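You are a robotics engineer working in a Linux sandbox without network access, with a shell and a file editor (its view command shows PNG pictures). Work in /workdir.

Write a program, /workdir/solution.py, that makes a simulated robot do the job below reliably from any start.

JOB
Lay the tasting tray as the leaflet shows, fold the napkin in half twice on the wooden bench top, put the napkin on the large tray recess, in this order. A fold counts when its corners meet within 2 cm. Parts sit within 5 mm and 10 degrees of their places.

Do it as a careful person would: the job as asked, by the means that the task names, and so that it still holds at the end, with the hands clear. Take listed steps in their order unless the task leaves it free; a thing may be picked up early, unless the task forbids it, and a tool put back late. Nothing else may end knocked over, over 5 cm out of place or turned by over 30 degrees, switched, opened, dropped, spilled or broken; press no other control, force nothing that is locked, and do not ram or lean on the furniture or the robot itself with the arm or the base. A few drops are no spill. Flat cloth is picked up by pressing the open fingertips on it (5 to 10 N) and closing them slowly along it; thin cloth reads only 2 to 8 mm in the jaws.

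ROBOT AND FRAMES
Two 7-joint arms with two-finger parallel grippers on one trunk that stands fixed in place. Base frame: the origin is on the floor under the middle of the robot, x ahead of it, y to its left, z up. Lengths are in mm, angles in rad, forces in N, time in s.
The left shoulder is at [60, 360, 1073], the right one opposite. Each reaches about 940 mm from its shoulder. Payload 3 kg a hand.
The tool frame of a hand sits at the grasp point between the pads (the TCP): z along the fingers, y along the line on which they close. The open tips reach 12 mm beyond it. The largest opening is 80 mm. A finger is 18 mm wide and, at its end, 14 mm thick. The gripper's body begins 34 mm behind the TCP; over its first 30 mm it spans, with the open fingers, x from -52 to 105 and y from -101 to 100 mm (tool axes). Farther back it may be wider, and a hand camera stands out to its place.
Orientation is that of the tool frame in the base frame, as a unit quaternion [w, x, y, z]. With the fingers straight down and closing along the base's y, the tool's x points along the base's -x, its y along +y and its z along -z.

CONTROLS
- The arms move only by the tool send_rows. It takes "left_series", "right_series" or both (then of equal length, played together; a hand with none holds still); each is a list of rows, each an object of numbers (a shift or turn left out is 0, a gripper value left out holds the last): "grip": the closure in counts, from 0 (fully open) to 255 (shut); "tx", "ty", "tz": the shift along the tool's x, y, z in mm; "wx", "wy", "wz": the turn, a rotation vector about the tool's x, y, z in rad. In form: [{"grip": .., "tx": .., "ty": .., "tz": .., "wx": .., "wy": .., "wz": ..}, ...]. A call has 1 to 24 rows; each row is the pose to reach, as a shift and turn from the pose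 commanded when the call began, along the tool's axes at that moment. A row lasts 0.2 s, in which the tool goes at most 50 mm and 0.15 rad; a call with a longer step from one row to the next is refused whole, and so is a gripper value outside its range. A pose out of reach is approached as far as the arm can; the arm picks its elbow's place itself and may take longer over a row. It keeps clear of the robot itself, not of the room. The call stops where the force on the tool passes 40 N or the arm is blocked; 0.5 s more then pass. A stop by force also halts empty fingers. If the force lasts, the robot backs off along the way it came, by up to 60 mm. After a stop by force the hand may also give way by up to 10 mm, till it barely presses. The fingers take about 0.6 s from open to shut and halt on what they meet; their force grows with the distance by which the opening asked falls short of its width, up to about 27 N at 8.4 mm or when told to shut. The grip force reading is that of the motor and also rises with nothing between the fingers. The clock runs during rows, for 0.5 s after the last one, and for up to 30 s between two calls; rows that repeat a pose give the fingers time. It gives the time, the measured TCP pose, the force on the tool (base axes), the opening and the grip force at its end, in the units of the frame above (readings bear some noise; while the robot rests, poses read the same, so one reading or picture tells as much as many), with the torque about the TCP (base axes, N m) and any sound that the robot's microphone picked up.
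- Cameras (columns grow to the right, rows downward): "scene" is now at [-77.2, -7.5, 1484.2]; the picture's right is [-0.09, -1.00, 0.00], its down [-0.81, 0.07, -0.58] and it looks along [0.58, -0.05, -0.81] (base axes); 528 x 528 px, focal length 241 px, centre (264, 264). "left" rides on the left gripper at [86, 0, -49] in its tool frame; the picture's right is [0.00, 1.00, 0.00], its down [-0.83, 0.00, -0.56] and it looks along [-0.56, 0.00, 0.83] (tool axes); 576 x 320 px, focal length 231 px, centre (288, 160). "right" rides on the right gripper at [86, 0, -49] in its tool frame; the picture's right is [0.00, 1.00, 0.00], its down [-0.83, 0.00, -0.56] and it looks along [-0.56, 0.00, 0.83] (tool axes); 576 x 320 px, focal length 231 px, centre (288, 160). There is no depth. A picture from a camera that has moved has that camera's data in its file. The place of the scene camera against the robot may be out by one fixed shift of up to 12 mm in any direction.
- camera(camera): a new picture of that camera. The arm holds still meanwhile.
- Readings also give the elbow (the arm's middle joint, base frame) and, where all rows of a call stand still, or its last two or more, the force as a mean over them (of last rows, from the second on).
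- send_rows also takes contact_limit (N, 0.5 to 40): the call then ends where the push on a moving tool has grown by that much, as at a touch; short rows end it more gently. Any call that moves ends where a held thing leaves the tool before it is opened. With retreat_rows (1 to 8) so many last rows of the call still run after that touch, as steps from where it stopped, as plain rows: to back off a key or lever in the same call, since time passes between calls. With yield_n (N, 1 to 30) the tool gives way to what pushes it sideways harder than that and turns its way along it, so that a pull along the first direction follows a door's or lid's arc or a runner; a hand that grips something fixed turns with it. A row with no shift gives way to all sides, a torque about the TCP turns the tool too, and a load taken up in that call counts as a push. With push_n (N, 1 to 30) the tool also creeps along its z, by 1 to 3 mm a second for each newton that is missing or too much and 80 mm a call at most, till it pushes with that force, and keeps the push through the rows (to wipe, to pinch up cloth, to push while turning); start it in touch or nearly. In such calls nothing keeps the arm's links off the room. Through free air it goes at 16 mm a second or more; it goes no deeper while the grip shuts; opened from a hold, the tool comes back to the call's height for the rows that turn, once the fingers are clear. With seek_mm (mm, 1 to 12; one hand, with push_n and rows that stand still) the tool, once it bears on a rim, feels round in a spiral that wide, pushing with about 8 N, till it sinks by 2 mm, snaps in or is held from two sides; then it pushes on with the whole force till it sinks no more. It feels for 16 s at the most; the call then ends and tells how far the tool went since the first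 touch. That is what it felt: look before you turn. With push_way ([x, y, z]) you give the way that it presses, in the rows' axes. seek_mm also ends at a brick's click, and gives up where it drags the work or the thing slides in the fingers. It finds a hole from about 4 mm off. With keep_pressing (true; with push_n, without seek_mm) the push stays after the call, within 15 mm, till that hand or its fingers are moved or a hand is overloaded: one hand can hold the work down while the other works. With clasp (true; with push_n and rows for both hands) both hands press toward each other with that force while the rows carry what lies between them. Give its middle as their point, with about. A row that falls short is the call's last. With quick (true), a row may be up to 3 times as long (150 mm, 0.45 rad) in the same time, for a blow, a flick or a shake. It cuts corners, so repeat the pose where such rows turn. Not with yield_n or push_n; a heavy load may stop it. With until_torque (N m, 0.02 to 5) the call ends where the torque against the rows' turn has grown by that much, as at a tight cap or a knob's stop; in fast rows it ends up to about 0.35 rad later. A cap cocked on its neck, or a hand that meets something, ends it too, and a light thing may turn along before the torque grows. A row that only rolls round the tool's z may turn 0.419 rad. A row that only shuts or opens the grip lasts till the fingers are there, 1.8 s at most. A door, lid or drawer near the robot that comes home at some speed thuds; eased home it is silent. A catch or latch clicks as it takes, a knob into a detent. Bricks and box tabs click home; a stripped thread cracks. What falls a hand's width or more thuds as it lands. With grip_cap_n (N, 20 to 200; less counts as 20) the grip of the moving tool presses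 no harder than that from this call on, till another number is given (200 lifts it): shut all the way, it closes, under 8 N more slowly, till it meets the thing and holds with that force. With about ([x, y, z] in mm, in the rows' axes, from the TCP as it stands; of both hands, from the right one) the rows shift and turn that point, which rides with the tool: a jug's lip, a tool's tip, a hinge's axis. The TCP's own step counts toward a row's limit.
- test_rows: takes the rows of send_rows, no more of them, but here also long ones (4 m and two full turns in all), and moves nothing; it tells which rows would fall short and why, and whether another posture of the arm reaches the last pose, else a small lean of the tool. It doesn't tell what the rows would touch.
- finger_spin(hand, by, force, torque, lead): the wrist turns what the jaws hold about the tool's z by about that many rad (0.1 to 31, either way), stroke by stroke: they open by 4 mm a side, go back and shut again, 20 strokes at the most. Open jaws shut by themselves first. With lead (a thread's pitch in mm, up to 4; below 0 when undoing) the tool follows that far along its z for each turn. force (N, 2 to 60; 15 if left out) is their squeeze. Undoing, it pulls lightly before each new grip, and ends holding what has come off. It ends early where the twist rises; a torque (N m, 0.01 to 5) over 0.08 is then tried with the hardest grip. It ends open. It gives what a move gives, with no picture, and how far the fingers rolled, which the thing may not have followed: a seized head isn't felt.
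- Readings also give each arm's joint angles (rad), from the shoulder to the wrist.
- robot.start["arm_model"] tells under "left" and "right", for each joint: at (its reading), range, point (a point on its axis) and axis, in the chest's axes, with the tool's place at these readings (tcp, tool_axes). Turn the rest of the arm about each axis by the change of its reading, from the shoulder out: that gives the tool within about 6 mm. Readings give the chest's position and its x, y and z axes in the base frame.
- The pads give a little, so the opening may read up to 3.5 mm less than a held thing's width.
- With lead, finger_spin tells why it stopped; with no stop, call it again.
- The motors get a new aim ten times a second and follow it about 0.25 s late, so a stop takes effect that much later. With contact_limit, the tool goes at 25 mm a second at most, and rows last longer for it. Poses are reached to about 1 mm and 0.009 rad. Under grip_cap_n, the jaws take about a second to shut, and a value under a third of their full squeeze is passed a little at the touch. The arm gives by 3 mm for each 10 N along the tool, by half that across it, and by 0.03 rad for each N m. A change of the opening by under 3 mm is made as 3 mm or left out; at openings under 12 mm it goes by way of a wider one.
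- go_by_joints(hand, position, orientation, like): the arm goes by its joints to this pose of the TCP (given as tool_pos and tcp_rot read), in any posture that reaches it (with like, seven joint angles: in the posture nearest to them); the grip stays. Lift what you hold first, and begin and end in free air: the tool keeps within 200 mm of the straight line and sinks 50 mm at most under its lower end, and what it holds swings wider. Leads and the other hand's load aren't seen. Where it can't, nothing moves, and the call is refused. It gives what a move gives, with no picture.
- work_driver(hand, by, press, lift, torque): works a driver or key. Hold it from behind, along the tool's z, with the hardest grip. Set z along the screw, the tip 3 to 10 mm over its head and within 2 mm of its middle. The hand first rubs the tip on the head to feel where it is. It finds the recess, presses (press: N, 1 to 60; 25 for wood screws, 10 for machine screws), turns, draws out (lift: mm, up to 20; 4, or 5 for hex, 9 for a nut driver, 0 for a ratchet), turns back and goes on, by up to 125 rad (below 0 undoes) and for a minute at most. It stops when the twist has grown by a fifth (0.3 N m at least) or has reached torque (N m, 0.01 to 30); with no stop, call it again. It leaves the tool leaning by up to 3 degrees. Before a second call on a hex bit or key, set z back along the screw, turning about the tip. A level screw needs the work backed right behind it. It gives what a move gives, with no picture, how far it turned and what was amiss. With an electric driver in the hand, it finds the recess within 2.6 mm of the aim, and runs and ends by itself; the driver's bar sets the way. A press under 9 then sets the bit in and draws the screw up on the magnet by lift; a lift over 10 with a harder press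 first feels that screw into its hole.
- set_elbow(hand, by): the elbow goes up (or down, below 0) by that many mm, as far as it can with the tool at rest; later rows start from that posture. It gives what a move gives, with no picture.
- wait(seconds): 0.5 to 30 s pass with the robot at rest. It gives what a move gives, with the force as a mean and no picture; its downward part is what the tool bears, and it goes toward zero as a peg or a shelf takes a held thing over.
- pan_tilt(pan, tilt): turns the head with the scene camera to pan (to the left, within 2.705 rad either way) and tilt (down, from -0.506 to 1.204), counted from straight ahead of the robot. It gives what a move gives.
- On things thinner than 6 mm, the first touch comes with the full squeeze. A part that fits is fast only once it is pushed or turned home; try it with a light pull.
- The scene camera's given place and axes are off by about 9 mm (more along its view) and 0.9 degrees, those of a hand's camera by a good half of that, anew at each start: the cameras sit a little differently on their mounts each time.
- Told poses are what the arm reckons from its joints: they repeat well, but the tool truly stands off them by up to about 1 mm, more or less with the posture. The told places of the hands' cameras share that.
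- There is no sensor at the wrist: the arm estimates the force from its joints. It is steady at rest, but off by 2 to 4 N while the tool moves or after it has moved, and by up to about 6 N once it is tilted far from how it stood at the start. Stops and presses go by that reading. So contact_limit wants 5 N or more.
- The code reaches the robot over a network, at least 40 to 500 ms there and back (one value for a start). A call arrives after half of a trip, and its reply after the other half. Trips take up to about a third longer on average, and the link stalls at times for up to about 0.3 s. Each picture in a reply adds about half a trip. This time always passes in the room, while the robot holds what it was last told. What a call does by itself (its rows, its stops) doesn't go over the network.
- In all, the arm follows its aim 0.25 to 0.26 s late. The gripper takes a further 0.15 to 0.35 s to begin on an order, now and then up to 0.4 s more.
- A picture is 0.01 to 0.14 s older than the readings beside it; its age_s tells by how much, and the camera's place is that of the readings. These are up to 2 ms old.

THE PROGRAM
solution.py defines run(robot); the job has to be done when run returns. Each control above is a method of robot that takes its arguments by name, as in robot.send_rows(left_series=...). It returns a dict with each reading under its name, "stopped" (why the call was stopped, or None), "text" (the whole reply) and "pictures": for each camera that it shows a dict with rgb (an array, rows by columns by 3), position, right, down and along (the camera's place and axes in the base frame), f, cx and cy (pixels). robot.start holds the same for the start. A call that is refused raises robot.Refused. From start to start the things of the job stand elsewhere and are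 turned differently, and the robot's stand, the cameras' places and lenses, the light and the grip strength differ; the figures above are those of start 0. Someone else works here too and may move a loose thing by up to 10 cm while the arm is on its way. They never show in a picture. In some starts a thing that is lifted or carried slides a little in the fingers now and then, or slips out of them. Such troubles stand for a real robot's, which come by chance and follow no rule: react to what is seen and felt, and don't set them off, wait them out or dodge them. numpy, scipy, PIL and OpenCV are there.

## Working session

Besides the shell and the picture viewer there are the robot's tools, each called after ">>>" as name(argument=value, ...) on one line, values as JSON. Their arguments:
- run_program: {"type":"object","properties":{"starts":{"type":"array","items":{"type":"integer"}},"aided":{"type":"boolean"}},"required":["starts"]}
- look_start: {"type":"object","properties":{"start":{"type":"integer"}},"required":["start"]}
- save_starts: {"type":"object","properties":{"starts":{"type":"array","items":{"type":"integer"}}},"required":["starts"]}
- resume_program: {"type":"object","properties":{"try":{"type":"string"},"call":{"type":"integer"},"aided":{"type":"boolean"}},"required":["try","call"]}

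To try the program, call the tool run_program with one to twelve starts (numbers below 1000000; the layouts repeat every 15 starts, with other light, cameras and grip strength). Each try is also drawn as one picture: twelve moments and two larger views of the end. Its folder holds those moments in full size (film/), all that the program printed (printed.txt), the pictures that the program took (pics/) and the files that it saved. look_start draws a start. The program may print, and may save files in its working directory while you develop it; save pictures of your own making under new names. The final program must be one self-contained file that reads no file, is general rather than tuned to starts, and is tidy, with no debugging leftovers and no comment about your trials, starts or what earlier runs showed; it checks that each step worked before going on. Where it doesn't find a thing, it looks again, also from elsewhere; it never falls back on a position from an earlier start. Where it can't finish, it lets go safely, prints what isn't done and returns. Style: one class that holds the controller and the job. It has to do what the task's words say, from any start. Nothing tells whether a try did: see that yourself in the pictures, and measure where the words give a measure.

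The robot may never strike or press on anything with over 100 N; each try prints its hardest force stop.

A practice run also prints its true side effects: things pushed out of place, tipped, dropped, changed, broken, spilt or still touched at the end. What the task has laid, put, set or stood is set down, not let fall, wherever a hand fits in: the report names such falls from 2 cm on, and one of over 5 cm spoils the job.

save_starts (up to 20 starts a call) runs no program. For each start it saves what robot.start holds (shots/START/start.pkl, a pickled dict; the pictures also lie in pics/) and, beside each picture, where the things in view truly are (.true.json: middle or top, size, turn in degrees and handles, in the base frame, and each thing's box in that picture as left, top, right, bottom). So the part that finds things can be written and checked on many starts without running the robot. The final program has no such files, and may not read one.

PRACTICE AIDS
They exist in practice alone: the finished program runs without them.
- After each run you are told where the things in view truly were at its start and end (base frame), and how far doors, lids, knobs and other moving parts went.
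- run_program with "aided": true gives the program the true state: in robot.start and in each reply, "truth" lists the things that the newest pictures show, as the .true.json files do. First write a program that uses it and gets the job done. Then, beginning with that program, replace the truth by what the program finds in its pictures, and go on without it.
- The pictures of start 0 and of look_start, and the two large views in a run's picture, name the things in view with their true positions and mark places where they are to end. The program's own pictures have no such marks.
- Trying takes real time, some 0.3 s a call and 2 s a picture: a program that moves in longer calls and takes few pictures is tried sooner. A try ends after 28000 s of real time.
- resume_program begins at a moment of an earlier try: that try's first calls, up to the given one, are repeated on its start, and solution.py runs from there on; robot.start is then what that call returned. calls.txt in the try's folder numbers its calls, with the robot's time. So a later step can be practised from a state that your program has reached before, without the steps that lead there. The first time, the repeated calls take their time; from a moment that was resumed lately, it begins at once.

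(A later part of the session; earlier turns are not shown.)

>>> run_program(starts=[3,4,9,11,13,14,8,12], aided=true)

```text
start 3: the program ran to its end; ended at 592 s after 327 calls; force stops 0; side effects: none; picture: runs/052_start3/film.png
truly, at the start (base frame, mm): tasting tray middle [815.0, -215.0, 747.0], turned -92.0 degrees; flavour card middle [618.0, 234.0, 773.0], turned -113.0 degrees; iced petit four middle [654.0, 51.0, 763.0], turned 81.0 degrees; iced petit four middle [741.0, 73.0, 758.0], turned 92.0 degrees; iced petit four middle [649.0, -227.0, 763.0], turned -15.0 degrees; iced petit four middle [580.0, -169.0, 761.0], turned -64.0 degrees; cake fork middle [615.0, -368.0, 746.0], turned 1.0 degrees; cake fork middle [648.0, -345.0, 746.0], turned 0.0 degrees; napkin middle [816.0, 236.0, 756.0], its own corners [[796.0, 327.0, 741.0], [765.0, 253.0, 741.0], [818.0, 109.0, 741.0], [924.0, 284.0, 741.0]], 36% lying open; wooden bench top top [874.0, 370.0, 740.0], turned -90.0 degrees; large tray recess top [818.0, -113.0, 749.0], turned -92.0 degrees; sample plate middle [634.0, -102.0, 743.0], turned -94.0 degrees; clothes peg middle [642.0, 395.0, 748.0], turned -10.0 degrees
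truly, at the end (base frame, mm): tasting tray middle [823.0, -260.0, 747.0], turned -92.0 degrees; flavour card middle [899.0, -363.0, 782.0], turned -92.0 degrees; iced petit four middle [832.0, -303.0, 766.0], turned -2.0 degrees; iced petit four middle [832.0, -370.0, 767.0], turned 88.0 degrees; iced petit four middle [649.0, -227.0, 763.0], turned -15.0 degrees; iced petit four middle [580.0, -169.0, 761.0], turned -64.0 degrees; cake fork middle [615.0, -368.0, 746.0], turned 1.0 degrees; cake fork middle [648.0, -345.0, 746.0], turned 0.0 degrees; napkin middle [825.0, -156.0, 753.0], its own corners [[742.0, -76.0, 752.0], [751.0, -101.0, 756.0], [764.0, -75.0, 750.0], [747.0, -76.0, 752.0]], 26% lying open; large tray recess top [826.0, -158.0, 749.0], turned -92.0 degrees; sample plate middle [634.0, -102.0, 743.0], turned -94.0 degrees; leaflet middle [1067.0, -5.0, 873.0], turned -88.0 degrees

start 4: the program ran to its end; ended at 624 s after 303 calls; force stops 0; side effects: tas napkin is still touched; picture: runs/052_start4/film.png
truly, at the start (base frame, mm): tasting tray middle [800.0, -234.0, 747.0], turned -87.0 degrees; flavour card middle [593.0, 83.0, 773.0], turned -107.0 degrees; iced petit four middle [627.0, -184.0, 763.0], turned -86.0 degrees; iced petit four middle [728.0, 38.0, 758.0], turned -138.0 degrees; iced petit four middle [600.0, -265.0, 763.0], turned -76.0 degrees; iced petit four middle [575.0, -31.0, 761.0], turned -74.0 degrees; cake fork middle [597.0, -411.0, 746.0], turned 11.0 degrees; cake fork middle [645.0, -391.0, 746.0], turned 6.0 degrees; napkin middle [822.0, 156.0, 758.0], its own corners [[801.0, 248.0, 741.0], [767.0, 168.0, 741.0], [824.0, -15.0, 741.0], [858.0, 207.0, 743.0]], 31%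 lying open; wooden bench top top [874.0, 320.0, 740.0], turned -90.0 degrees; large tray recess top [794.0, -133.0, 749.0], turned -87.0 degrees; sample plate middle [627.0, -145.0, 743.0], turned -90.0 degrees; clothes peg middle [642.0, 345.0, 748.0], turned -10.0 degrees
truly, at the end (base frame, mm): tasting tray middle [799.0, -234.0, 747.0], turned -87.0 degrees; flavour card middle [884.0, -331.0, 782.0], turned -87.0 degrees; iced petit four middle [627.0, -184.0, 763.0], turned -86.0 degrees; iced petit four middle [818.0, -343.0, 767.0], turned -176.0 degrees; iced petit four middle [600.0, -265.0, 763.0], turned -76.0 degrees; iced petit four middle [575.0, -31.0, 761.0], turned -74.0 degrees; cake fork middle [597.0, -411.0, 746.0], turned 11.0 degrees; cake fork middle [645.0, -391.0, 746.0], turned 6.0 degrees; napkin middle [425.0, -408.0, 1171.0], its own corners [[416.0, -464.0, 1055.0], [461.0, -418.0, 1236.0], [289.0, -467.0, 1122.0], [408.0, -340.0, 1183.0]], 17% lying open; wooden bench top top [874.0, 320.0, 740.0], turned -90.0 degrees; large tray recess top [794.0, -133.0, 749.0], turned -87.0 degrees; sample plate middle [627.0, -145.0, 743.0], turned -90.0 degrees

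start 9: the program ran to its end; ended at 1071 s after 486 calls; force stops 2, the hardest at 40 N; side effects: none; picture: runs/052_start9/film.png
truly, at the start (base frame, mm): tasting tray middle [803.0, -187.0, 747.0], turned -92.0 degrees; flavour card middle [727.0, 143.0, 773.0], turned -85.0 degrees; iced petit four middle [596.0, -117.0, 763.0], turned 27.0 degrees; iced petit four middle [669.0, 237.0, 758.0], turned -175.0 degrees; iced petit four middle [581.0, -205.0, 762.0], turned -153.0 degrees; iced petit four middle [602.0, 48.0, 763.0], turned 1.0 degrees; cake fork middle [600.0, -354.0, 746.0], turned -8.0 degrees; cake fork middle [650.0, -329.0, 746.0], turned -11.0 degrees; napkin middle [813.0, 230.0, 757.0], its own corners [[798.0, 333.0, 741.0], [767.0, 249.0, 741.0], [836.0, 89.0, 741.0], [922.0, 303.0, 741.0]], 35% lying open; wooden bench top top [874.0, 370.0, 740.0], turned -90.0 degrees; large tray recess top [806.0, -85.0, 749.0], turned -92.0 degrees; sample plate middle [627.0, -83.0, 743.0], turned -90.0 degrees; clothes peg middle [642.0, 395.0, 748.0], turned -10.0 degrees
truly, at the end (base frame, mm): tasting tray middle [803.0, -187.0, 747.0], turned -92.0 degrees; iced petit four middle [584.0, -58.0, 762.0], turned 27.0 degrees; napkin middle [686.0, 148.0, 748.0], its own corners [[663.0, 120.0, 773.0], [671.0, 44.0, 756.0], [529.0, 144.0, 694.0], [618.0, 153.0, 743.0]], 33% lying open; wooden bench top top [874.0, 370.0, 740.0], turned -90.0 degrees; large tray recess top [806.0, -85.0, 749.0], turned -92.0 degrees; sample plate middle [626.0, -82.0, 743.0], turned -90.0 degrees; clothes peg middle [642.0, 395.0, 748.0], turned -10.0 degrees; leaflet middle [1047.0, -115.0, 873.0], turned -91.0 degrees

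start 11: the program ran to its end; ended at 226 s after 130 calls; force stops 0; side effects: tas tray on the floor; tas brown on the floor; tas card on the floor; picture: runs/052_start11/film.png
truly, at the start (base frame, mm): tasting tray middle [802.0, -195.0, 747.0], turned -92.0 degrees; flavour card middle [642.0, 214.0, 773.0], turned -106.0 degrees; iced petit four middle [627.0, -134.0, 763.0], turned -86.0 degrees; iced petit four middle [595.0, -62.0, 764.0], turned 7.0 degrees; iced petit four middle [597.0, -199.0, 763.0], turned -29.0 degrees; iced petit four middle [730.0, 84.0, 757.0], turned 115.0 degrees; cake fork middle [603.0, -347.0, 746.0], turned -1.0 degrees; cake fork middle [648.0, -365.0, 746.0], turned -178.0 degrees; napkin middle [828.0, 239.0, 756.0], its own corners [[828.0, 339.0, 741.0], [780.0, 252.0, 741.0], [849.0, 113.0, 742.0], [926.0, 282.0, 741.0]], 31% lying open; wooden bench top top [874.0, 370.0, 740.0], turned -90.0 degrees; large tray recess top [806.0, -93.0, 749.0], turned -92.0 degrees; clothes peg middle [642.0, 395.0, 748.0], turned -10.0 degrees; sample plate middle [627.0, -95.0, 743.0], turned -90.0 degrees
truly, at the end (base frame, mm): tasting tray middle [798.0, -844.0, 7.0], turned 64.0 degrees; flavour card middle [1175.0, -905.0, 44.0], turned 176.0 degrees; iced petit four middle [627.0, -134.0, 763.0], turned -86.0 degrees; iced petit four middle [595.0, -62.0, 764.0], turned 7.0 degrees; iced petit four middle [597.0, -199.0, 763.0], turned -29.0 degrees; iced petit four middle [875.0, -1186.0, 17.0], turned 92.0 degrees; cake fork middle [603.0, -347.0, 746.0], turned -1.0 degrees; cake fork middle [648.0, -365.0, 746.0], turned -178.0 degrees; napkin middle [828.0, 239.0, 756.0], its own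 corners [[828.0, 339.0, 741.0], [780.0, 252.0, 741.0], [849.0, 113.0, 742.0], [926.0, 282.0, 741.0]], 31% lying open; wooden bench top top [874.0, 370.0, 740.0], turned -90.0 degrees; large tray recess top [754.0, -936.0, 5.0], turned 64.0 degrees; clothes peg middle [642.0, 395.0, 748.0], turned -10.0 degrees; teal t-shirt middle [819.0, 640.0, 742.0], its own corners (two of the hem, then the upper outer ends) [[587.0, 806.0, 742.0], [587.0, 473.0, 742.0], [933.0, 387.0, 743.0], [933.0, 892.0, 743.0]], the middle of its top edge [1021.0, 640.0, 742.0], 100% lying open

start 13: the program ran to its end; ended at 378 s after 225 calls; force stops 0; side effects: tas napkin on the floor; picture: runs/052_start13/film.png
truly, at the start (base frame, mm): tasting tray middle [823.0, -244.0, 747.0], turned -87.0 degrees; flavour card middle [622.0, 136.0, 773.0], turned -87.0 degrees; iced petit four middle [598.0, -51.0, 763.0], turned 70.0 degrees; iced petit four middle [684.0, 110.0, 758.0], turned -48.0 degrees; iced petit four middle [650.0, -261.0, 763.0], turned 79.0 degrees; iced petit four middle [647.0, -119.0, 763.0], turned -26.0 degrees; cake fork middle [560.0, -189.0, 746.0], turned 180.0 degrees; cake fork middle [610.0, -376.0, 746.0], turned 153.0 degrees; napkin middle [808.0, 211.0, 757.0], its own corners [[813.0, 298.0, 742.0], [771.0, 222.0, 741.0], [844.0, 76.0, 741.0], [897.0, 252.0, 741.0]], 26% lying open; wooden bench top top [874.0, 320.0, 740.0], turned -90.0 degrees; large tray recess top [817.0, -142.0, 749.0], turned -87.0 degrees; sample plate middle [627.0, -145.0, 743.0], turned -90.0 degrees; clothes peg middle [642.0, 345.0, 748.0], turned -10.0 degrees
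truly, at the end (base frame, mm): tasting tray middle [822.0, -244.0, 747.0], turned -87.0 degrees; flavour card middle [906.0, -338.0, 782.0], turned -87.0 degrees; iced petit four middle [603.0, -50.0, 763.0], turned 60.0 degrees; iced petit four middle [842.0, -352.0, 767.0], turned -177.0 degrees; iced petit four middle [650.0, -261.0, 763.0], turned 79.0 degrees; iced petit four middle [647.0, -119.0, 763.0], turned -26.0 degrees; cake fork middle [560.0, -189.0, 746.0], turned 180.0 degrees; cake fork middle [610.0, -376.0, 746.0], turned 153.0 degrees; napkin middle [510.0, -166.0, 15.0], its own corners [[559.0, -227.0, 1.0], [707.0, -169.0, 1.0], [553.0, -159.0, 2.0], [316.0, -166.0, 1.0]], 38% lying open; wooden bench top top [874.0, 320.0, 740.0], turned -90.0 degrees; large tray recess top [816.0, -142.0, 749.0], turned -87.0 degrees; clothes peg middle [642.0, 345.0, 748.0], turned -10.0 degrees; sample plate middle [627.0, -145.0, 743.0], turned -90.0 degrees

start 14: the program ran to its end; ended at 1039 s after 509 calls; force stops 1, the hardest at 40 N; side effects: tas napkin is still touched; picture: runs/052_start14/film.png
truly, at the start (base frame, mm): tasting tray middle [822.0, -214.0, 747.0], turned -91.0 degrees; flavour card middle [611.0, 154.0, 773.0], turned -65.0 degrees; iced petit four middle [639.0, -12.0, 763.0], turned 83.0 degrees; iced petit four middle [681.0, 148.0, 758.0], turned -133.0 degrees; iced petit four middle [632.0, -202.0, 763.0], turned -91.0 degrees; iced petit four middle [627.0, -99.0, 763.0], turned -96.0 degrees; cake fork middle [665.0, -389.0, 746.0], turned 13.0 degrees; cake fork middle [602.0, -406.0, 746.0], turned -169.0 degrees; napkin middle [806.0, 206.0, 757.0], its own corners [[786.0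, 296.0, 742.0], [765.0, 223.0, 741.0], [828.0, 71.0, 741.0], [899.0, 263.0, 741.0]], 31% lying open; wooden bench top top [874.0, 320.0, 740.0], turned -90.0 degrees; large tray recess top [824.0, -112.0, 749.0], turned -91.0 degrees; sample plate middle [624.0, -137.0, 743.0], turned -94.0 degrees; clothes peg middle [642.0, 345.0, 748.0], turned -10.0 degrees
truly, at the end (base frame, mm): tasting tray middle [821.0, -214.0, 747.0], turned -91.0 degrees; flavour card middle [898.0, -317.0, 782.0], turned -91.0 degrees; iced petit four middle [635.0, -9.0, 763.0], turned 84.0 degrees; iced petit four middle [832.0, -323.0, 767.0], turned -90.0 degrees; iced petit four middle [632.0, -202.0, 763.0], turned -91.0 degrees; iced petit four middle [627.0, -99.0, 763.0], turned -96.0 degrees; cake fork middle [665.0, -389.0, 746.0], turned 13.0 degrees; cake fork middle [602.0, -406.0, 746.0], turned -169.0 degrees; napkin middle [682.0, 179.0, 745.0], its own corners [[542.0, 254.0, 778.0], [831.0, 256.0, 746.0], [838.0, 256.0, 741.0], [528.0, 231.0, 750.0]], 48% lying open; wooden bench top top [874.0, 320.0, 740.0], turned -90.0 degrees; large tray recess top [823.0, -112.0, 749.0], turned -91.0 degrees; clothes peg middle [642.0, 345.0, 748.0], turned -10.0 degrees; sample plate middle [624.0, -137.0, 743.0], turned -94.0 degrees

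start 8: the program ran to its end; ended at 327 s after 181 calls; force stops 0; side effects: none; picture: runs/052_start8/film.png
truly, at the start (base frame, mm): tasting tray middle [808.0, -216.0, 747.0], turned -89.0 degrees; flavour card middle [621.0, 129.0, 773.0], turned -114.0 degrees; iced petit four middle [597.0, 26.0, 763.0], turned -76.0 degrees; iced petit four middle [692.0, 211.0, 758.0], turned -57.0 degrees; iced petit four middle [608.0, -232.0, 763.0], turned 130.0 degrees; iced petit four middle [617.0, -125.0, 763.0], turned -164.0 degrees; cake fork middle [601.0, -367.0, 746.0], turned 8.0 degrees; cake fork middle [655.0, -343.0, 746.0], turned -1.0 degrees; napkin middle [818.0, 253.0, 755.0], its own corners [[824.0, 341.0, 742.0], [795.0, 259.0, 741.0], [839.0, 111.0, 742.0], [912.0, 281.0, 741.0]], 26% lying open; wooden bench top top [874.0, 370.0, 740.0], turned -90.0 degrees; large tray recess top [806.0, -114.0, 749.0], turned -89.0 degrees; clothes peg middle [642.0, 395.0, 748.0], turned -10.0 degrees; sample plate middle [624.0, -100.0, 743.0], turned -87.0 degrees
truly, at the end (base frame, mm): tasting tray middle [808.0, -216.0, 747.0], turned -89.0 degrees; flavour card middle [709.0, 49.0, 743.0], turned -112.0 degrees; iced petit four middle [820.0, -259.0, 766.0], turned -179.0 degrees; iced petit four middle [822.0, -325.0, 767.0], turned -89.0 degrees; iced petit four middle [608.0, -232.0, 763.0], turned 130.0 degrees; iced petit four middle [617.0, -125.0, 763.0], turned -164.0 degrees; cake fork middle [601.0, -367.0, 746.0], turned 8.0 degrees; cake fork middle [655.0, -343.0, 746.0], turned -1.0 degrees; napkin middle [818.0, 253.0, 755.0], its own corners [[824.0, 341.0, 742.0], [795.0, 259.0, 741.0], [839.0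, 111.0, 742.0], [912.0, 281.0, 741.0]], 26% lying open; wooden bench top top [874.0, 370.0, 740.0], turned -90.0 degrees; large tray recess top [806.0, -114.0, 749.0], turned -89.0 degrees; sample plate middle [624.0, -100.0, 743.0], turned -87.0 degrees; clothes peg middle [642.0, 395.0, 748.0], turned -10.0 degrees

start 12: the program ran to its end; ended at 817 s after 432 calls; force stops 0; side effects: none; picture: runs/052_start12/film.png
truly, at the start (base frame, mm): tasting tray middle [814.0, -221.0, 747.0], turned -87.0 degrees; flavour card middle [586.0, 122.0, 773.0], turned -93.0 degrees; iced petit four middle [596.0, -189.0, 763.0], turned 151.0 degrees; iced petit four middle [615.0, -117.0, 764.0], turned 109.0 degrees; iced petit four middle [638.0, -263.0, 763.0], turned -178.0 degrees; iced petit four middle [677.0, 72.0, 757.0], turned -145.0 degrees; cake fork middle [611.0, -384.0, 746.0], turned -3.0 degrees; cake fork middle [663.0, -387.0, 746.0], turned 3.0 degrees; napkin middle [821.0, 174.0, 753.0], its own corners [[807.0, 261.0, 742.0], [799.0, 169.0, 741.0], [850.0, 37.0, 741.0], [897.0, 237.0, 741.0]], 29% lying open; wooden bench top top [874.0, 320.0, 740.0], turned -90.0 degrees; large tray recess top [809.0, -119.0, 749.0], turned -87.0 degrees; clothes peg middle [642.0, 345.0, 748.0], turned -10.0 degrees; sample plate middle [613.0, -147.0, 743.0], turned -88.0 degrees
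truly, at the end (base frame, mm): tasting tray middle [814.0, -221.0, 747.0], turned -87.0 degrees; flavour card middle [899.0, -317.0, 782.0], turned -87.0 degrees; iced petit four middle [596.0, -189.0, 763.0], turned 151.0 degrees; iced petit four middle [615.0, -117.0, 764.0], turned 109.0 degrees; iced petit four middle [638.0, -263.0, 763.0], turned -178.0 degrees; iced petit four middle [764.0, -333.0, 766.0], turned 94.0 degrees; cake fork middle [611.0, -384.0, 746.0], turned -3.0 degrees; cake fork middle [663.0, -387.0, 746.0], turned 3.0 degrees; napkin middle [790.0, 197.0, 745.0], its own corners [[863.0, 265.0, 741.0], [845.0, 253.0, 750.0], [860.0, 278.0, 746.0], [850.0, 285.0, 747.0]], 25% lying open; large tray recess top [808.0, -119.0, 749.0], turned -87.0 degrees; clothes peg middle [642.0, 345.0, 748.0], turned -10.0 degrees; leaflet middle [1076.0, -44.0, 873.0], turned -87.0 degrees; teal t-shirt middle [819.0, 590.0, 742.0], its own corners (two of the hem, then the upper outer ends) [[587.0, 756.0, 742.0], [587.0, 423.0, 742.0], [933.0, 337.0, 743.0], [933.0, 842.0, 743.0]], the middle of its top edge [1021.0, 590.0, 742.0], 100% lying open; sample plate middle [613.0, -147.0, 743.0], turned -88.0 degrees
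```

```bash
cd /workdir/dev; for s in 11 8; do echo == $s; cut -c1-200 ../runs/052_start$s/log.txt | head -60; done
```

```text
== 11
32 search card
45 inspect chocolate [730.4  84.6 757.2] 0.99 err [0.4 0.6 0.2] yaw 0 tilt 0/1
70 pick chocolate right True cost 1.0 [-1.4  0.   6.6] pitch -8 lean 0 gap 40.0 17.8
70   route chocolate 40 top 34  cpu 0.4
78   carried chocolate 40.0 err [-0.3  0.9  0.2] yaw 0 tilt 0/0
96 seated chocolate True [0.4 0.5 0.3] 0.71 err [0.1 1.  0.1] yaw 0 tilt 0/1
109 inspect card [642.1 214.3 777.8] 0.89 err [0.3 0.3 0.4] yaw -0 tilt 0/3
130 pick card right True cost 1.0 [-0.  -0.3 10.2] pitch -8 lean 17 gap 1.8 18.9
130   route card 57 top 34  cpu 0.6
139   carried card 1.4 err [-6.  -8.1 22.8] yaw -1 tilt 17/17
148   route card 22 top 34  cpu 0.5
153   carried card 1.4 err [ -6.5 -11.3  21.4] yaw -4 tilt 21/17
159   STOP row 7 (right hand): F changed by as muc z [(825.0, [1.4, -2.6, 2.2])]
169   route card 30 top 64 HIGH cpu 0.8
172   SHORT {'right': (array([ 916.6, -424.8,  844.1]), array([1038.4, -341.2,  880. ]), array([-0.1,  1.4,  0.1,  0.4,  0. ,  1. , -1.7]))}
172   carried card 1.4 err [ 2.1 -8.1 -5.9] yaw -4 tilt 21/17
172 TROUBLE the card did not get to its place in the fingers
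174   STOP row 5 (right hand): F changed by as muc z [(828.4, [1.7, -1.2, 2.1])]
176   TEXT ['heard: thud']
179   TEXT ['heard: thud, thud']
194 search card
225 Traceback (most recent call last):
  File "solution.py", line 2197, in run
    if j.to_tray(j.loose[slot].place)[1] > 225: j.lay(slot)
                                                ~~~~~^^^^^^
  File "solution.py", line 1314, in lay
    self.inspect(slot)
    ~~~~~~~~~~~~^^^^^^
  File "solution.py", line 2051, in inspect
    p = super().inspect(slot); self.log('inspect', slot, p.place, '%.2f' % p.support, self.truth_of(p)); return p
  File "solution.py", line 930, in inspect
    self.search_for(slot)
    ~~~~~~~~~~~~~~~^^^^^^
  File "solution.py", line 2053, in search_for
    self.log('search', slot); super().search_for(slot)
                              ~~~~~~~~~~~~~~~~~~^^^^^^
  File "solution.py", line 887, in search_for
    raise self.Trouble(f"the {slot} is not in sight")
<run_path>.TastingJob.Trouble: the card is not in sight

== 8
31 search card
44 inspect lemon [597.2  25.2 761.4] 0.91 err [ 0.2 -0.8 -1.6] yaw -1 tilt 0/2
67 pick lemon right True cost 0.0 [0.  0.2 6.4] pitch 0 lean 0 gap 39.8 16.9
67   route lemon 38 top 34  cpu 0.4
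76   carried lemon 39.8 err [-0.  -0.3 -0.7] yaw 0 tilt 1/0
96 seated lemon True [-0.8  0.6  0.7] 0.92 err [-0.7 -0.4 -0.1] yaw -0 tilt 0/1
111 inspect raspberry [691.7 210.5 756.6] 0.86 err [-0.3 -0.5 -1.4] yaw -1 tilt 0/5
141 pick raspberry left True cost 9.5 [0.1 0.  5.3] pitch 24 lean 0 gap 39.2 19.8
141   route raspberry 39 top 35  cpu 0.5
155 elbow l [0.3 1.3 0.6] [0.4 1.2 0.3]
157   carried raspberry 39.2 err [-0.   0.9 -1.4] yaw -0 tilt 2/0
186 inspect raspberry [ 737.  -158.7  765.6] 0.90 err [-1.  -0.7 -1.4] yaw 1 tilt 0/2
205 pick raspberry right True cost 0.0 [-0.  -0.6  6.1] pitch 0 lean 0 gap 38.9 20.1
205   route raspberry 41 top 34  cpu 0.4
217 elbow r [ 0.3  1.  -0.4] [ 0.3  1.  -0.3]
218   carried raspberry 38.9 err [-1.  -1.1 -0.9] yaw -0 tilt 0/0
239 seated raspberry True [-0.5 -0.3  1.7] 0.85 err [-1.6 -1.3 -0.1] yaw 0 tilt 0/2
250 inspect card [620.8 129.1 777.9] 0.82 err [-0.1  0.   0.5] yaw 0 tilt 0/2
272 pick card right True cost 0.0 [ 0.   0.2 10.5] pitch 0 lean 17 gap 1.7 22.7
272   route card 60 top 35  cpu 0.6
275   STOP row 10 (right hand): the held thing left the tool; the comm z [(821.7, [0.7, 1.5, 0.8])]
275   carried card 0.0 err [ -1.6 -30.   63.8] yaw -2 tilt 94/0
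275 TROUBLE the card did not get to its place in the fingers
275   card before release [-94.7 267.4  -5.2] 94 [-96.6 237.5  73.5]
294 search card
327 Traceback (most recent call last):
  File "solution.py", line 2197, in run
    if j.to_tray(j.loose[slot].place)[1] > 225: j.lay(slot)
                                                ~~~~~^^^^^^
  File "solution.py", line 1314, in lay
    self.inspect(slot)
    ~~~~~~~~~~~~^^^^^^
  File "solution.py", line 2051, in inspect
    p = super().inspect(slot); self.log('inspect', slot, p.place, '%.2f' % p.support, self.truth_of(p)); return p
  File "solution.py", line 930, in inspect
    self.search_for(slot)
    ~~~~~~~~~~~~~~~^^^^^^
  File "solution.py", line 2053, in search_for
    self.log('search', slot); super().search_for(slot)
                              ~~~~~~~~~~~~~~~~~~^^^^^^
  File "solution.py", line 887, in search_for
    raise self.Trouble(f"the {slot} is not in sight")
<run_path>.TastingJob.Trouble: the card is not in sight
```

```bash
cd /workdir/dev; cat p5_lay.py
```

```text
    # ------------------------------------------------------------------ looking round

    def calibrate(self):
        """Finds the tray and measures on it how the two hand cameras sit on their mounts."""
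        self.take_turn("right")
        hollows = list(self.HOLLOWS)
        found = []
        for camera in ((630, -220, 1070), (600, -60, 1070), (640, -400, 1070), (560, -220, 1120)):
            rot = self.facing(0, -15)
            if self.travel("right", np.array(camera) - rot @ self.CAMERA_IN_TOOL, rot):
                view = self.shoot("right")
                found += [(*self.search_tray(view, height), view) for height in (720, 750, 780)]
                if max(match for _, match, _ in found) > 0.62:
                    break
        tray, match, view = max(found, key=lambda entry: entry[1], default=(None, 0, None))
        if match < 0.45:
            raise self.Trouble("the tray is not in sight")
        views = [view]
        tray, _ = self.fit_tray(views, tray, hollows, "right", (8, 4))
        for spot, distance, yaw, pitch in (((-50, -90), 210, 0, -15), ((-20, -90), 200, 80, 0),
                                           ((-20, -90), 190, 0, 5), ((-20, -90), 200, -80, 0)):
            view = self.look_at("right", self.from_tray((*spot, 0), tray), distance, yaw, pitch, (0, 10, 20))
            if view is not None:
                views.append(view)
                tray, _ = self.fit_tray(views, tray, hollows, "right", (10, 5, 3))
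        tray, share = self.fit_tray(views, tray, hollows, "right", (4, 2), pads=True)
        if share < 0.7:
            raise self.Trouble("the tray could not be measured")
        self.tray = tray
        self.learn_wood(views[0])
        self.take_turn("left")
        others = []
        for spot, distance, yaw, pitch in (((-60, 330), 340, 0, -15), ((-30, 150), 290, -30, 12),
                                           ((-40, 170), 230, -70, 10)):
            view = self.look_at("left", self.from_tray((*spot, 0)), distance, yaw, pitch, (0, 8, 16, 24))
            if view is not None:
                others.append(view)
                self.fit_tray(views + others, tray, hollows, "left", (10, 6, 3))
        if not others:
            raise self.Trouble("the left hand cannot look at the tray")
        self.fit_tray(views + others, tray, hollows, "left", (4, 2), pads=True)
        self.learn_wood(others[0])
        for view in views + others:
            view.clear = self.clear_of_fingers(view)
        return [views[0], others[0]]

    def free_hollows(self):
        return [name for name in self.HOLLOWS if name not in self.laid]

    def move_tray(self, tray):
        """Enters a new place of the tray, which takes along what has been laid on it."""
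        tray = np.r_[tray[:2], self.tray[2], tray[3]]
        for part in self.laid.values():
            part.place = self.from_tray(self.to_tray(part.place), tray)
            part.rot = self.turn("z", tray[3] - self.tray[3]) @ part.rot
        self.tray = tray

    def track_tray(self, view):
        """Updates the tray's pose from a picture; tells whether the tray is about where it was."""
        tray, share = self.fit_tray([view], self.tray, self.free_hollows(), reaches=(7, 3, 2))
        if share > 0.6 and np.linalg.norm(tray[:2] - self.tray[:2]) < 12 and abs(tray[3] - self.tray[3]) < 3:
            self.move_tray(tray)
            return True
        return False

    def refind_tray(self, hand="right"):
        """Looks for the tray afresh, in case it has been moved."""
        spot, yaw = ((-40, -20, 0), 0) if hand == "right" else ((-30, 150, 0), -30)
        for distance, pitch in ((330, -12), (300, 0)) if hand == "right" else ((290, 12), (340, 20)):
            view = self.look_at(hand, self.from_tray(spot), distance, yaw, pitch, (0, 10, 20))
            if view is None:
                continue
            if self.track_tray(view):
                return
            tray, match = self.search_tray(view, self.tray[2])
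            tray, share = self.fit_tray([view], tray, self.free_hollows(), reaches=(8, 4, 2))
            if match > 0.4 and share > 0.6:
                self.move_tray(tray)
                return
        raise self.Trouble("the tray is not in sight")

    def tray_has_moved(self):
        """Has the left hand look for the tray while the right one is busy."""
        before = self.tray
        self.refind_tray("left")
        self.park("left")
        return np.abs(self.tray - before).max() > 3

    def nearer_hand(self, point):
        return "left" if point[1] > 20 else "right"

    def note_parts(self, view):
        """Enters the loose cakes and forks that a picture shows."""
        for name in self.CAKES:
            cake = None if name in self.laid else self.find_cake(view, name)
            if cake is not None and (name not in self.loose or cake.support > self.loose[name].support
                                     or np.linalg.norm(cake.place - self.loose[name].place) > 20):
                self.loose[name] = cake
        slots = [slot for slot in ("inner fork", "outer fork") if slot not in self.laid]
        forks = [fork for fork in self.find_forks(view) if not self.is_laid(fork)]
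        known = [self.loose[slot] for slot in slots if slot in self.loose]
        forks += [old for old in known if all(np.linalg.norm(old.place - new.place) > 15 for new in forks)]
        self.loose.update(zip(slots, forks))

    def is_laid(self, part):
        return any(np.linalg.norm(part.place - other.place) < 12 for other in self.laid.values())

    def search_for(self, slot):
        """Looks over the bench, from one place after another, until the part for this slot is found."""
        last = self.loose.pop(slot, None)
        spots = [self.from_tray((x, y, 0)) for x, y in ((-150, 380), (-150, 150), (-150, -120), (-20, 380),
                                                        (-20, -60), (-150, 520), (-220, 250), (-220, -120))]
        if last is not None:
            spots = [last.place] + sorted(spots, key=lambda spot: np.linalg.norm(spot - last.place))
        elif slot != "card":
            spots.sort(key=lambda spot: abs(spot[1] - self.tray[1] + (100 if "fork" in slot else -150)))
        for spot in spots:
            hand = self.nearer_hand(spot)
            self.take_turn(hand)
            spot = np.r_[spot[:2], self.bench + 20]
            view = self.look_at(hand, spot, 270, 0, 10 if slot == "card" else -12, (0, 10, 20))
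            if view is None:
                continue
            if slot == "card":
                card = self.find_card(view, spot, 190)
                self.loose.update({slot: card} if card is not None else {})
            else:
                self.note_parts(view)
            if slot in self.loose:
                return
        raise self.Trouble(f"the {slot} is not in sight")

    def spot_part(self, view, part):
        """The same part in a new picture, wherever near its last place it now is, or None."""
        if part.kind == "cake":
            return self.find_cake(view, part.name, part.place)
        if part.kind == "card":
            return self.find_card(view, part.place)
        forks = [fork for fork in self.find_forks(view) if not self.is_laid(fork)]
        fork = min(forks, key=lambda fork: np.linalg.norm(fork.place - part.place), default=None)
        if fork is not None and not fork.sure and fork.rot[:, 0] @ part.rot[:, 0] < -0.8:
            fork.rot = fork.rot @ self.turn("z", 180)
        return fork

    LYING_SLACK = {"cake": np.array([8, 8, 5, 7, 7, 20.0]), "fork": np.array([8, 8, 4, 0.3, 4, 20.0]),
                   "card": np.array([8, 8, 3, 0.5, 0.5, 20.0])}

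    def inspect(self, slot):
        """Measures a loose part from close by, from two sides."""
        for _ in range(3):
            if slot not in self.loose:
                self.search_for(slot)
            part = self.loose[slot]
            hand = self.nearer_hand(part.place)
            self.take_turn(hand)
            if part.kind == "card":
                angles = [(self.heading(part.rot[:, 0]) + yaw, 5) for yaw in (-25, 25, 0)]
            else:
                angles = ((-45, -8), (45, -8), (-100, -5), (100, -5), (0, -25))
            sightings = []
            for count, (yaw, pitch) in enumerate(angles):
                view = self.look_at(hand, part.place, 182, yaw, pitch, (0, 12, 24))
                seen = None if view is None else self.spot_part(view, part)
                if seen is not None:
                    sightings = (sightings if np.linalg.norm(seen.place - part.place) < 12 else []) + [(seen, view)]
                    part = self.loose[slot] = max(sightings, key=lambda sighting: sighting[0].support)[0]
                if sum(seen.support > 0.65 for seen, _ in sightings) >= 2 or (count >= 2 and not sightings):
                    break
            views = [view for _, view in sorted(sightings, key=lambda sighting: -sighting[0].support)]
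            if len(views) >= 2:
                self.loose[slot] = self.fit_part(part, views[:2], self.LYING_SLACK[part.kind], frame=part.rot)
                return self.loose[slot]
            if not views:
                self.search_for(slot)
        if slot in self.loose and views:
            return self.loose[slot]
        raise self.Trouble(f"the {slot} could not be measured")

    # ------------------------------------------------------------------ planning a grasp

    def surface_points(self, part):
        half = np.array(self.SHAPES[part.kind][0]) - (0.7 if part.kind == "cake" else 0)
        axes = [np.linspace(-h, h, 2 + int(h / 2.5)) for h in half]
        return part.place + np.array(list(itertools.product(*axes))) @ part.rot.T

    def obstacles(self, without=None, rim=True):
        """Points on all that a hand must keep clear of: the other parts, the leaflet and the tray's rim."""
        parts = [part for slot, part in {**self.loose, **self.laid}.items() if slot != without]
        fixed = [(135 + 0.55 * z, y, z) for z in range(0, 260, 20) for y in range(-150, 451, 20)]
        if rim:
            fixed += [(x, y, 5.0) for x in (-106, 106) for y in range(-210, 211, 6)]
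            fixed += [(x, y, 5.0) for y in (-209, 209) for x in range(-108, 109, 6)]
        return np.concatenate([self.from_tray(fixed)] + [self.surface_points(part) for part in parts])

    def holds(self, part):
        """The ways to hold a part, as (cost, TCP in the part's frame, tool orientation in the part's frame)."""
        if part.kind == "cake":
            options = [(0.25 * z, (0, 0, 6 + z), yaw, pitch) for z in (0, 4, 8, 12) for yaw in (0, 90, 180, 270)
                       for pitch in (0, 8, 16, 24, -8, -16, -24)]
        elif part.kind == "fork":
            options = [(0.05 * abs(x - 26) + yaw / 90, (x, 0, 9.5), yaw, pitch) for x in (33, 29, 27.5, 26, 24.5, 23, 16, 8, 0)
                       for yaw in (0, 180) for pitch in (0, 8, -8)]
        else:
            options = [(0.2 * z, (0, 0, 10 + z), yaw, pitch) for z in (0, 6, 12) for yaw in (90, -90)
                       for pitch in (0, 8, 16, 24, -8, -16, -24)]
        return [(cost + abs(pitch) / 8, np.array(spot, float), self.facing(yaw, pitch)) for cost, spot, yaw, pitch in options]

    @staticmethod
    def tool_for(place, rot, hold):
        """The tool's pose when a part that is held so has this pose."""
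        return place + rot @ hold[0], rot @ hold[1]

    WIDTH = {"cake": 41.5, "fork": 11.5, "card": 1.2}
    RELEASE_GAP = {"cake": 48.0, "fork": 16.0, "card": 14.0}
    # The room kept under a carried part, and the height of the plate that it may have to pass.
    HEADROOM = {"cake": 22.0, "fork": 15.0, "card": 22.0}
    PLATE = 6.5

    def seat(self, slot):
        """The pose of a part that sits in its hollow."""
        kind = "cake" if slot in self.CAKES else slot.split()[-1]
        x, y = self.HOLLOWS[slot][:2]
        part = self.new_part("fork" if kind == "fork" else slot,
                             self.from_tray((x - (27 if kind == "fork" else 0), y, self.STANCE[kind])), self.tray[3])
        return part

    def leaning_card(self, lean, shift):
        """The card's pose when it leans toward the robot on the near edge of its foot, at the slot's near wall."""
        x, y, half, _ = self.HOLLOWS["card"]
        pivot = (x - half + 0.4 + self.TRAY_DEPTH * np.tan(np.radians(lean)) + shift, y, 0.0)
        rot = self.turn("z", self.tray[3]) @ self.turn("y", -lean)
        return self.from_tray(pivot) + rot @ np.array([4.3, 0, self.STANCE["card"]]), rot

    def goals(self, slot, relay):
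        """Where a part may be put down, as (cost, place, orientation, lean): its seat, or else
        a spot in the large recess that both hands reach."""
        seat = self.seat(slot)
        if relay:
            spots = ((0, 102),) if seat.kind == "fork" else ((-70, 60), (-70, 100), (-70, 140))
            return [(abs(yaw) / 60 + y / 15, self.from_tray((x, y, self.STANCE[seat.kind])), self.turn("z", yaw), 0)
                    for x, y in spots for yaw in (range(-180, 180, 30) if seat.kind != "card" else (0, 25, -25))]
        if seat.kind == "card":
            return [((lean - 17) / 4, seat.place, seat.rot, lean) for lean in (17, 21, 25)]
        return [(0.0, seat.place, seat.rot @ self.turn("z", yaw), 0)
                for yaw in ((0, 90, 180, 270) if seat.kind == "cake" else (0,))]

    def reaches(self, hand, place, rot, lift):
        """The joint angles at a pose, if the hand can also rise from there; else None."""
        angles = self.posture(hand, place, rot)
        if angles is None or self.posture(hand, place + lift * self.UP, rot, angles) is None:
            return None
        return angles

    def plan_move(self, slot, hand, relay):
        """The best way for a hand to pick a part up and put it down, or None."""
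        part = self.loose[slot]
        tilted = part.kind != "card" and part.rot[2, 2] < np.cos(np.radians(4.5))
        rot = part.rot if tilted else self.turn("z", self.heading(part.rot[:, 0]))
        others, beside_goal = self.obstacles(slot), self.obstacles(slot, rim=False)
        width = self.WIDTH[part.kind]
        stands = [(0.0, part.place, rot, (5, 8, 14, 22))]
        if part.kind == "card":
            # Far out, the fingers can only come at a slant; they then tip the card onto the near edge of its foot.
            heel, tipped = np.array([4.3, 0, self.STANCE["card"]]), rot @ self.turn("y", -17)
            stands.append((12.0, part.place + (tipped - rot) @ heel, tipped, (46,)))
        options = []
        for (effort, middle, rot, extras), (cost, *hold) in itertools.product(stands, self.holds(part)):
            place, frame = self.tool_for(middle, rot, hold)
            if place[2] - self.hand_depth(frame, boxes=slice(0, 2)) < self.bench + 12:
                continue
            rooms = {width + extra: min(self.clearance(place, frame, width + extra, others), 6) for extra in extras}
            gap = max(rooms, key=lambda gap: rooms[gap] + gap / 6 if rooms[gap] > 0 else -gap)
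< truncated lines 273-340 >
...eld_part(self, hand, part, hold):
        """A part with the pose that it has if it is still held so."""
        place, frame = self.pose(hand)
        rot = frame @ hold[1].T
        return Record(**{**vars(part), "place": place - rot @ hold[0], "rot": rot})

    def relief(self, without):
        """A function that gives the height of what stands at or close beside points, apart from one part."""
        cell, low = 2.0, np.array([-420.0, -480.0])
        cells = self.grid(low, (200, 800), cell, 0.0)[..., :2]
        heights = np.where((np.abs(cells) < self.TRAY_HALF).all(-1), self.TRAY_DEPTH, self.PLATE - self.TRAY_BASE)

        def indices(points):
            found = ((self.to_tray(points)[..., :2] - low) / cell).round().astype(int)
            return tuple(np.moveaxis(np.clip(found, 0, np.array(heights.shape) - 1), -1, 0))

        points = self.obstacles(without, rim=False)
        np.maximum.at(heights, indices(points), points[:, 2] - self.tray[2])
        heights = cv2.dilate(heights, cv2.getStructuringElement(cv2.MORPH_ELLIPSE, (9, 9))) + self.tray[2]
        return lambda points: heights[indices(points)]

    def underside(self, part, hold):
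        """Points under the hand and under the part that it holds (tool frame), and the room that each needs."""
        hand = [(x, y, high[2]) for low, high in self.hand_boxes(self.WIDTH[part.kind])
                for x in np.linspace(low[0], high[0], 2 + int((high[0] - low[0]) / 12))
                for y in np.linspace(low[1], high[1], 2 + int((high[1] - low[1]) / 12))]
        shape = (self.surface_points(part) - part.place) @ part.rot
        shape = np.unique(shape[:, :2].round(), axis=0)
        if part.kind == "fork":
            shape = np.r_[shape[::2], shape[::2] + [54, 0]]
        held = (np.c_[shape, np.full(len(shape), -self.STANCE[part.kind])] - hold[0]) @ hold[1]
        return np.r_[hand, held], np.r_[np.full(len(hand), 3.0), np.full(len(held), self.HEADROOM[part.kind])]

    def turning(self, hand, place, rot):
        """Orientations from the hand's present one to another, the way round that the wrist allows."""
        frame, wrist = self.pose(hand)[1], self.posture(hand, place, rot)
        change = self.heading(rot[:, 1]) - self.heading(frame[:, 1])
        expected = 0.0 if wrist is None else np.degrees(wrist[6] - self.joints(hand)[6]) * self.WRIST_SENSE[hand]
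        change = expected + self.wrap(change - expected)
        rest = Rotation.from_matrix((self.turn("z", change) @ frame).T @ rot).as_rotvec()
        return [self.turn("z", t * change) @ frame @ cv2.Rodrigues(t * rest)[0]
                for t in np.linspace(0, 1, 2 + int(abs(change) / 12))]

    def route(self, slot, hand, hold, place, rot):
        """The lowest way for a held part to a pose of the tool: to a spot with room to turn, then in from one side."""
        part, (here, frame) = self.loose[slot], self.pose(hand)
        relief, (points, room) = self.relief(slot), self.underside(part, hold)
        upright = self.turn("z", self.heading((rot @ hold[1].T)[:, 0])) @ hold[1]
        turns = self.turning(hand, place, rot if part.kind != "card" else upright)

        def leg(start, end, rots):
            spots = np.linspace(start, end, max(len(rots), 2 + int(np.linalg.norm((end - start)[:2]) / 10)))
            rots = np.array([rots[int(t)] for t in np.linspace(0.5, len(rots) - 0.5, len(spots))])
            offsets = np.einsum("kij,nj->kni", rots, points)
            needs = (relief(spots[:, None] + offsets) + room - offsets[..., 2]).max(1)
            return [(np.r_[spot[:2], need], rot) for spot, need, rot in zip(spots, needs, rots)]

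        def within_reach(way):
            return all(self.posture(hand, *way[k]) is not None for k in {0, len(way) // 2, -1})

        goal, lean = self.to_tray(place), Rotation.from_matrix(turns[-1].T @ rot).as_rotvec()
        leaning = [turns[-1] @ cv2.Rodrigues(t * lean)[0] for t in np.linspace(0, 1, 6)]
        pivots = [here] + [self.from_tray((x, y, 0)) for x in (-215, -165, -45, 0)
                           for y in (goal[1], goal[1] - 75, 60, 110, self.to_tray(here)[1])]
        outs = [leg(here, pivot, turns[:1]) + spin for pivot in pivots if within_reach(spin := leg(pivot, pivot, turns))]
        ways = [leg(here, place, turns + leaning)]
        for shift in ((0, 0, 0), (-60, 0, 0), (-150, 0, 0), (0, -70, 0), (0, 80, 0), (0, 125, 0), (-20, 125, 0)):
            entry = self.from_tray(goal + shift)
            for before, after in [(leaning, leaning[-1:])] + [(leaning[:1], leaning)] * (part.kind == "card"):
                last = leg(entry, place, after)
                if within_reach(last):
                    ways += [out + leg(out[-1][0], entry, before) + last for out in outs]

        def cost(way):
            heights = np.array([spot[2] for spot, _ in way]) - self.bench - hold[0][2] - self.STANCE[part.kind]
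            slants = [1 - (turned @ hold[1].T)[2, 2] for _, turned in way]
            return heights.max() + np.sum(heights + 10) / 120 + 6 * np.sum(slants)

        ways.sort(key=cost)
        return next((way for way in ways[:25] if all(self.posture(hand, *pose) is not None for pose in way[::4])), ways[0])

    def carry(self, slot, hand, hold, place, rot):
        """Carries a held part to a pose of the tool, close over what is under it so that it cannot fall far."""
        part, (here, frame) = self.loose[slot], self.pose(hand)
        way = self.route(slot, hand, hold, place, rot)
        heights = ndimage.maximum_filter1d([spot[2] for spot, _ in way[:-1]] + [max(place[2], way[-1][0][2])], 5)
        poses = [(np.r_[spot[:2], height], turned) for (spot, turned), height in zip(way, heights)]
        poses = [((here + poses[0][0]) / 2, frame)] + poses[:-1:2] + poses[-1:]
        for first in range(0, len(poses), 10):
            if not self.follow({hand: poses[first:first + 10]}, step=30) or not self.holding(hand, part):
                raise self.Trouble(f"the {part.name} did not get to its place in the fingers")

    def fork_hold(self, view, part, hold):
        """How a fork lies in the fingers by the hand's own picture, as it may have slid along them."""
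        place, frame = view.tool
        held = self.held_part(view.hand, part, hold)
        fits = [self.fit_part(Record(**{**vars(held), "place": held.place + shift * held.rot[:, 0]}), [view],
                              np.array([8, 0.3, 0.5, 0.2, 1, 0.3]), (4, 2), held.rot) for shift in range(-36, 37, 9)]
        fit = max(fits, key=lambda fit: self.overlap(view, fit))
        slide = (fit.place - held.place) @ held.rot[:, 0]
        return hold if abs(slide) < 3 or fit.support < 0.5 else (hold[0] - [slide, 0, 0], hold[1])

    def overlap(self, view, part):
        """How well a part's shape covers the pixels of its colour."""
        mask = np.zeros(view.clear.shape, np.float32)
        pixels = self.project(view, part.place + self.hull_points(part.kind) @ part.rot.T)
        cv2.fillConvexPoly(mask, cv2.convexHull(np.round(pixels).astype(np.int32)), 1.0)
        return float(np.sum(mask * view.clear * (self.likeness(view, part.name) - 0.4)))

    def put_down(self, slot, hand, plan, relay):
        """Carries a held part to its goal, sets it down there and lets go."""
        part = self.loose[slot]
        turned = self.turn("z", self.tray[3]).T @ plan.goal[1]
        hover = self.HEADROOM[part.kind] + (5 if part.kind != "card" else 10)

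        def target(lift):
            if plan.lean:
                place, rot = self.leaning_card(plan.lean, 2.5)
            else:
                place = plan.goal[0] if relay else self.seat(slot).place
                rot = self.turn("z", self.tray[3]) @ turned
            return self.tool_for(place + lift * rot[:, 2], rot, plan.hold)

        self.carry(slot, hand, plan.hold, *target(hover))
        for _ in range(3):
            view = self.shoot(hand)
            if not self.holding(hand, part):
                raise self.Trouble(f"the {part.name} slipped out of the fingers")
            if not self.track_tray(view) and not relay and self.tray_has_moved():
                self.carry(slot, hand, plan.hold, *target(hover))
                view = self.shoot(hand)
                self.track_tray(view)
            if part.kind == "fork":
                plan.hold = self.fork_hold(view, part, plan.hold)
            if not relay and self.clearance(*target(0), self.WIDTH[part.kind], self.obstacles(slot, rim=False)) < -2:
                return self.put_aside(slot, hand, plan)
            self.settle(hand, *target(hover), within=0.4)
            self.line(hand, *target(1.0 if part.kind == "fork" else -0.5), step=1.3, contact_limit=7)
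            here, frame = self.pose(hand)
            upright = self.held_part(hand, part, plan.hold).rot[:, 2]
            early = (here - target(0)[0]) @ upright - (3.0 if plan.lean else 0.0)
            if early < 5.5 or part.kind == "fork":
                break
            # It touched down too soon: it has slid out along the fingers.
            plan.hold = (plan.hold[0] + (early + 1) * plan.hold[1][:, 2] / plan.hold[1][2, 2], plan.hold[1])
            hover = 9
            self.line(hand, here + hover * upright, frame, step=4)
        if plan.lean:
            # The foot's far edge rests on the slot's far rim: drawn back to the near wall, it drops in.
            here = here + self.turn("z", self.tray[3]) @ [-4.0, 0, 0.3]
            self.line(hand, here, frame, step=0.8)
            self.line(hand, here - 4.5 * upright, frame, step=0.6, contact_limit=7)
        self.set_gap(hand, self.RELEASE_GAP[part.kind])
        here, frame = self.pose(hand)
        self.loose[slot] = self.held_part(hand, part, plan.hold)
        if plan.lean:
            self.loose[slot] = self.seat(slot)
            here = self.tool_for(self.seat(slot).place, self.seat(slot).rot, plan.hold)[0]
            self.line(hand, here, frame, step=3)
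        self.line(hand, here + 35 * self.UP, frame, step=8)
        self.line(hand, here + 60 * self.UP, frame)
        return not relay

    def put_aside(self, slot, hand, plan):
        """Sets a part that cannot be seated as it is held down in the large recess, to be taken afresh."""
        part = self.seat(slot)
        plan.goal, plan.lean = (self.from_tray((-35, 60, self.STANCE[part.kind])), plan.goal[1]), 0
        return self.put_down(slot, hand, plan, True)

    def look_at_seat(self, place, pitch, distance):
        views = [self.look_at("right", place, distance, yaw, pitch, (0, 12, 24)) for yaw in (-25, 25)]
        views = [view for view in views if view is not None]
        if not views or not self.track_tray(views[-1]):
            self.refind_tray()
        return views

    def measure_seated(self, slot, views):
        """A part fitted to the pictures at its hollow, and whether it sits in it."""
        seat = self.seat(slot)
        slack = np.array([8, 8, 2, 8, 8, 10.0]) if seat.kind != "fork" else np.array([8, 8, 3, 1, 6, 10.0])
        part = self.fit_part(seat, views, slack, (6, 3, 2, 2))
        top = self.SHAPES[seat.kind][0][2] * (part.rot[:, 2] - self.UP) * (seat.kind == "cake")
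        off = (part.place + top - seat.place) @ seat.rot
        askew = np.degrees(Rotation.from_matrix(seat.rot.T @ part.rot).magnitude())
        seen = part.support > 0.45 or (part.kind == "cake" and part.pearls == len(views) > 0)
        return part, bool(seen and np.abs(off[:2]).max() < 3.1 and abs(off[2]) < 2.5 and askew < 5.5)

    def check_seated(self, slot):
        """Looks whether a part sits in its hollow, and enters it as laid or loose."""
        self.laid[slot] = self.seat(slot)
        views = self.look_at_seat(self.seat(slot).place, *((12, 190) if slot == "card" else (-5, 170)))
        part, sits = self.measure_seated(slot, views)
        del self.laid[slot]
        self.loose.pop(slot, None)
        (self.laid if sits else self.loose)[slot] = part
        return sits

    def check_tray(self):
        """Looks over all that has been laid, and lays again what no longer sits in its hollow."""
        self.take_turn("right")
        views = self.look_at_seat(self.from_tray((-10, -110, 20)), 5, 235)
        for slot in list(self.laid):
            if not self.measure_seated(slot, views)[1] and not self.check_seated(slot):
                self.lay(slot)

    def let_go(self, hand):
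        """Sets down whatever the hand still holds, opens it and lifts it clear."""
        here, frame = self.pose(hand)
        if self.state[hand + "_grasp_force"] > 5 and self.gap(hand) > 0.5:
            self.line(hand, np.r_[here[:2], self.bench + self.hand_depth(frame) + 1], frame, step=5, contact_limit=7)
        self.set_gap(hand, min(self.gap(hand) + 14, 80))
        here, frame = self.pose(hand)
        self.line(hand, np.r_[here[:2], max(here[2], self.bench + 130)], frame, step=20)
        self.set_gap(hand, 80)

    def lay(self, slot):
        """Brings one part into its hollow, by way of the large recess where one grasp will not do."""
        for _ in range(7):
            self.inspect(slot)
            options = [(self.plan_move(slot, "right", False), "right", False)]
            if options[0][0] is None or options[0][0].tight:
                options += [(self.plan_move(slot, hand, True), hand, True) for hand in self.HANDS]
            options = [option for option in options if option[0] is not None]
            if not options:
                raise self.Trouble(f"the {slot} is out of reach")
            plan, hand, relay = min(options, key=lambda option: (option[0].tight, option[2], option[0].cost))
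            if not self.pick(slot, hand, plan):
                continue
            try:
                if self.put_down(slot, hand, plan, relay) and self.check_seated(slot):
                    return
            except self.Trouble:
                self.loose[slot] = self.held_part(hand, self.loose[slot], plan.hold)
                self.let_go(hand)
                self.take_turn("right")
                self.refind_tray()
        raise self.Trouble(f"the {slot} does not sit in its place")

    def lay_tray(self, views):
        """The leaflet's steps: the four cakes, the card, the two forks."""
        for view in views:
            self.note_parts(view)
        for slot in self.CAKES + ("card",):
            if slot not in self.loose:
                self.search_for(slot)
        while cakes := [name for name in self.CAKES if name not in self.laid]:
            plans = {name: self.plan_move(name, "right", False) for name in cakes if name in self.loose}
            # Those at the back go first, as they are not to be carried over the others.
            self.lay(min(cakes, key=lambda name: (plans[name].cost if plans.get(name) else 20) - self.HOLLOWS[name][0] / 12))
        for slot in ("card", "inner fork", "outer fork"):
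            self.lay(slot)
        self.check_tray()
```

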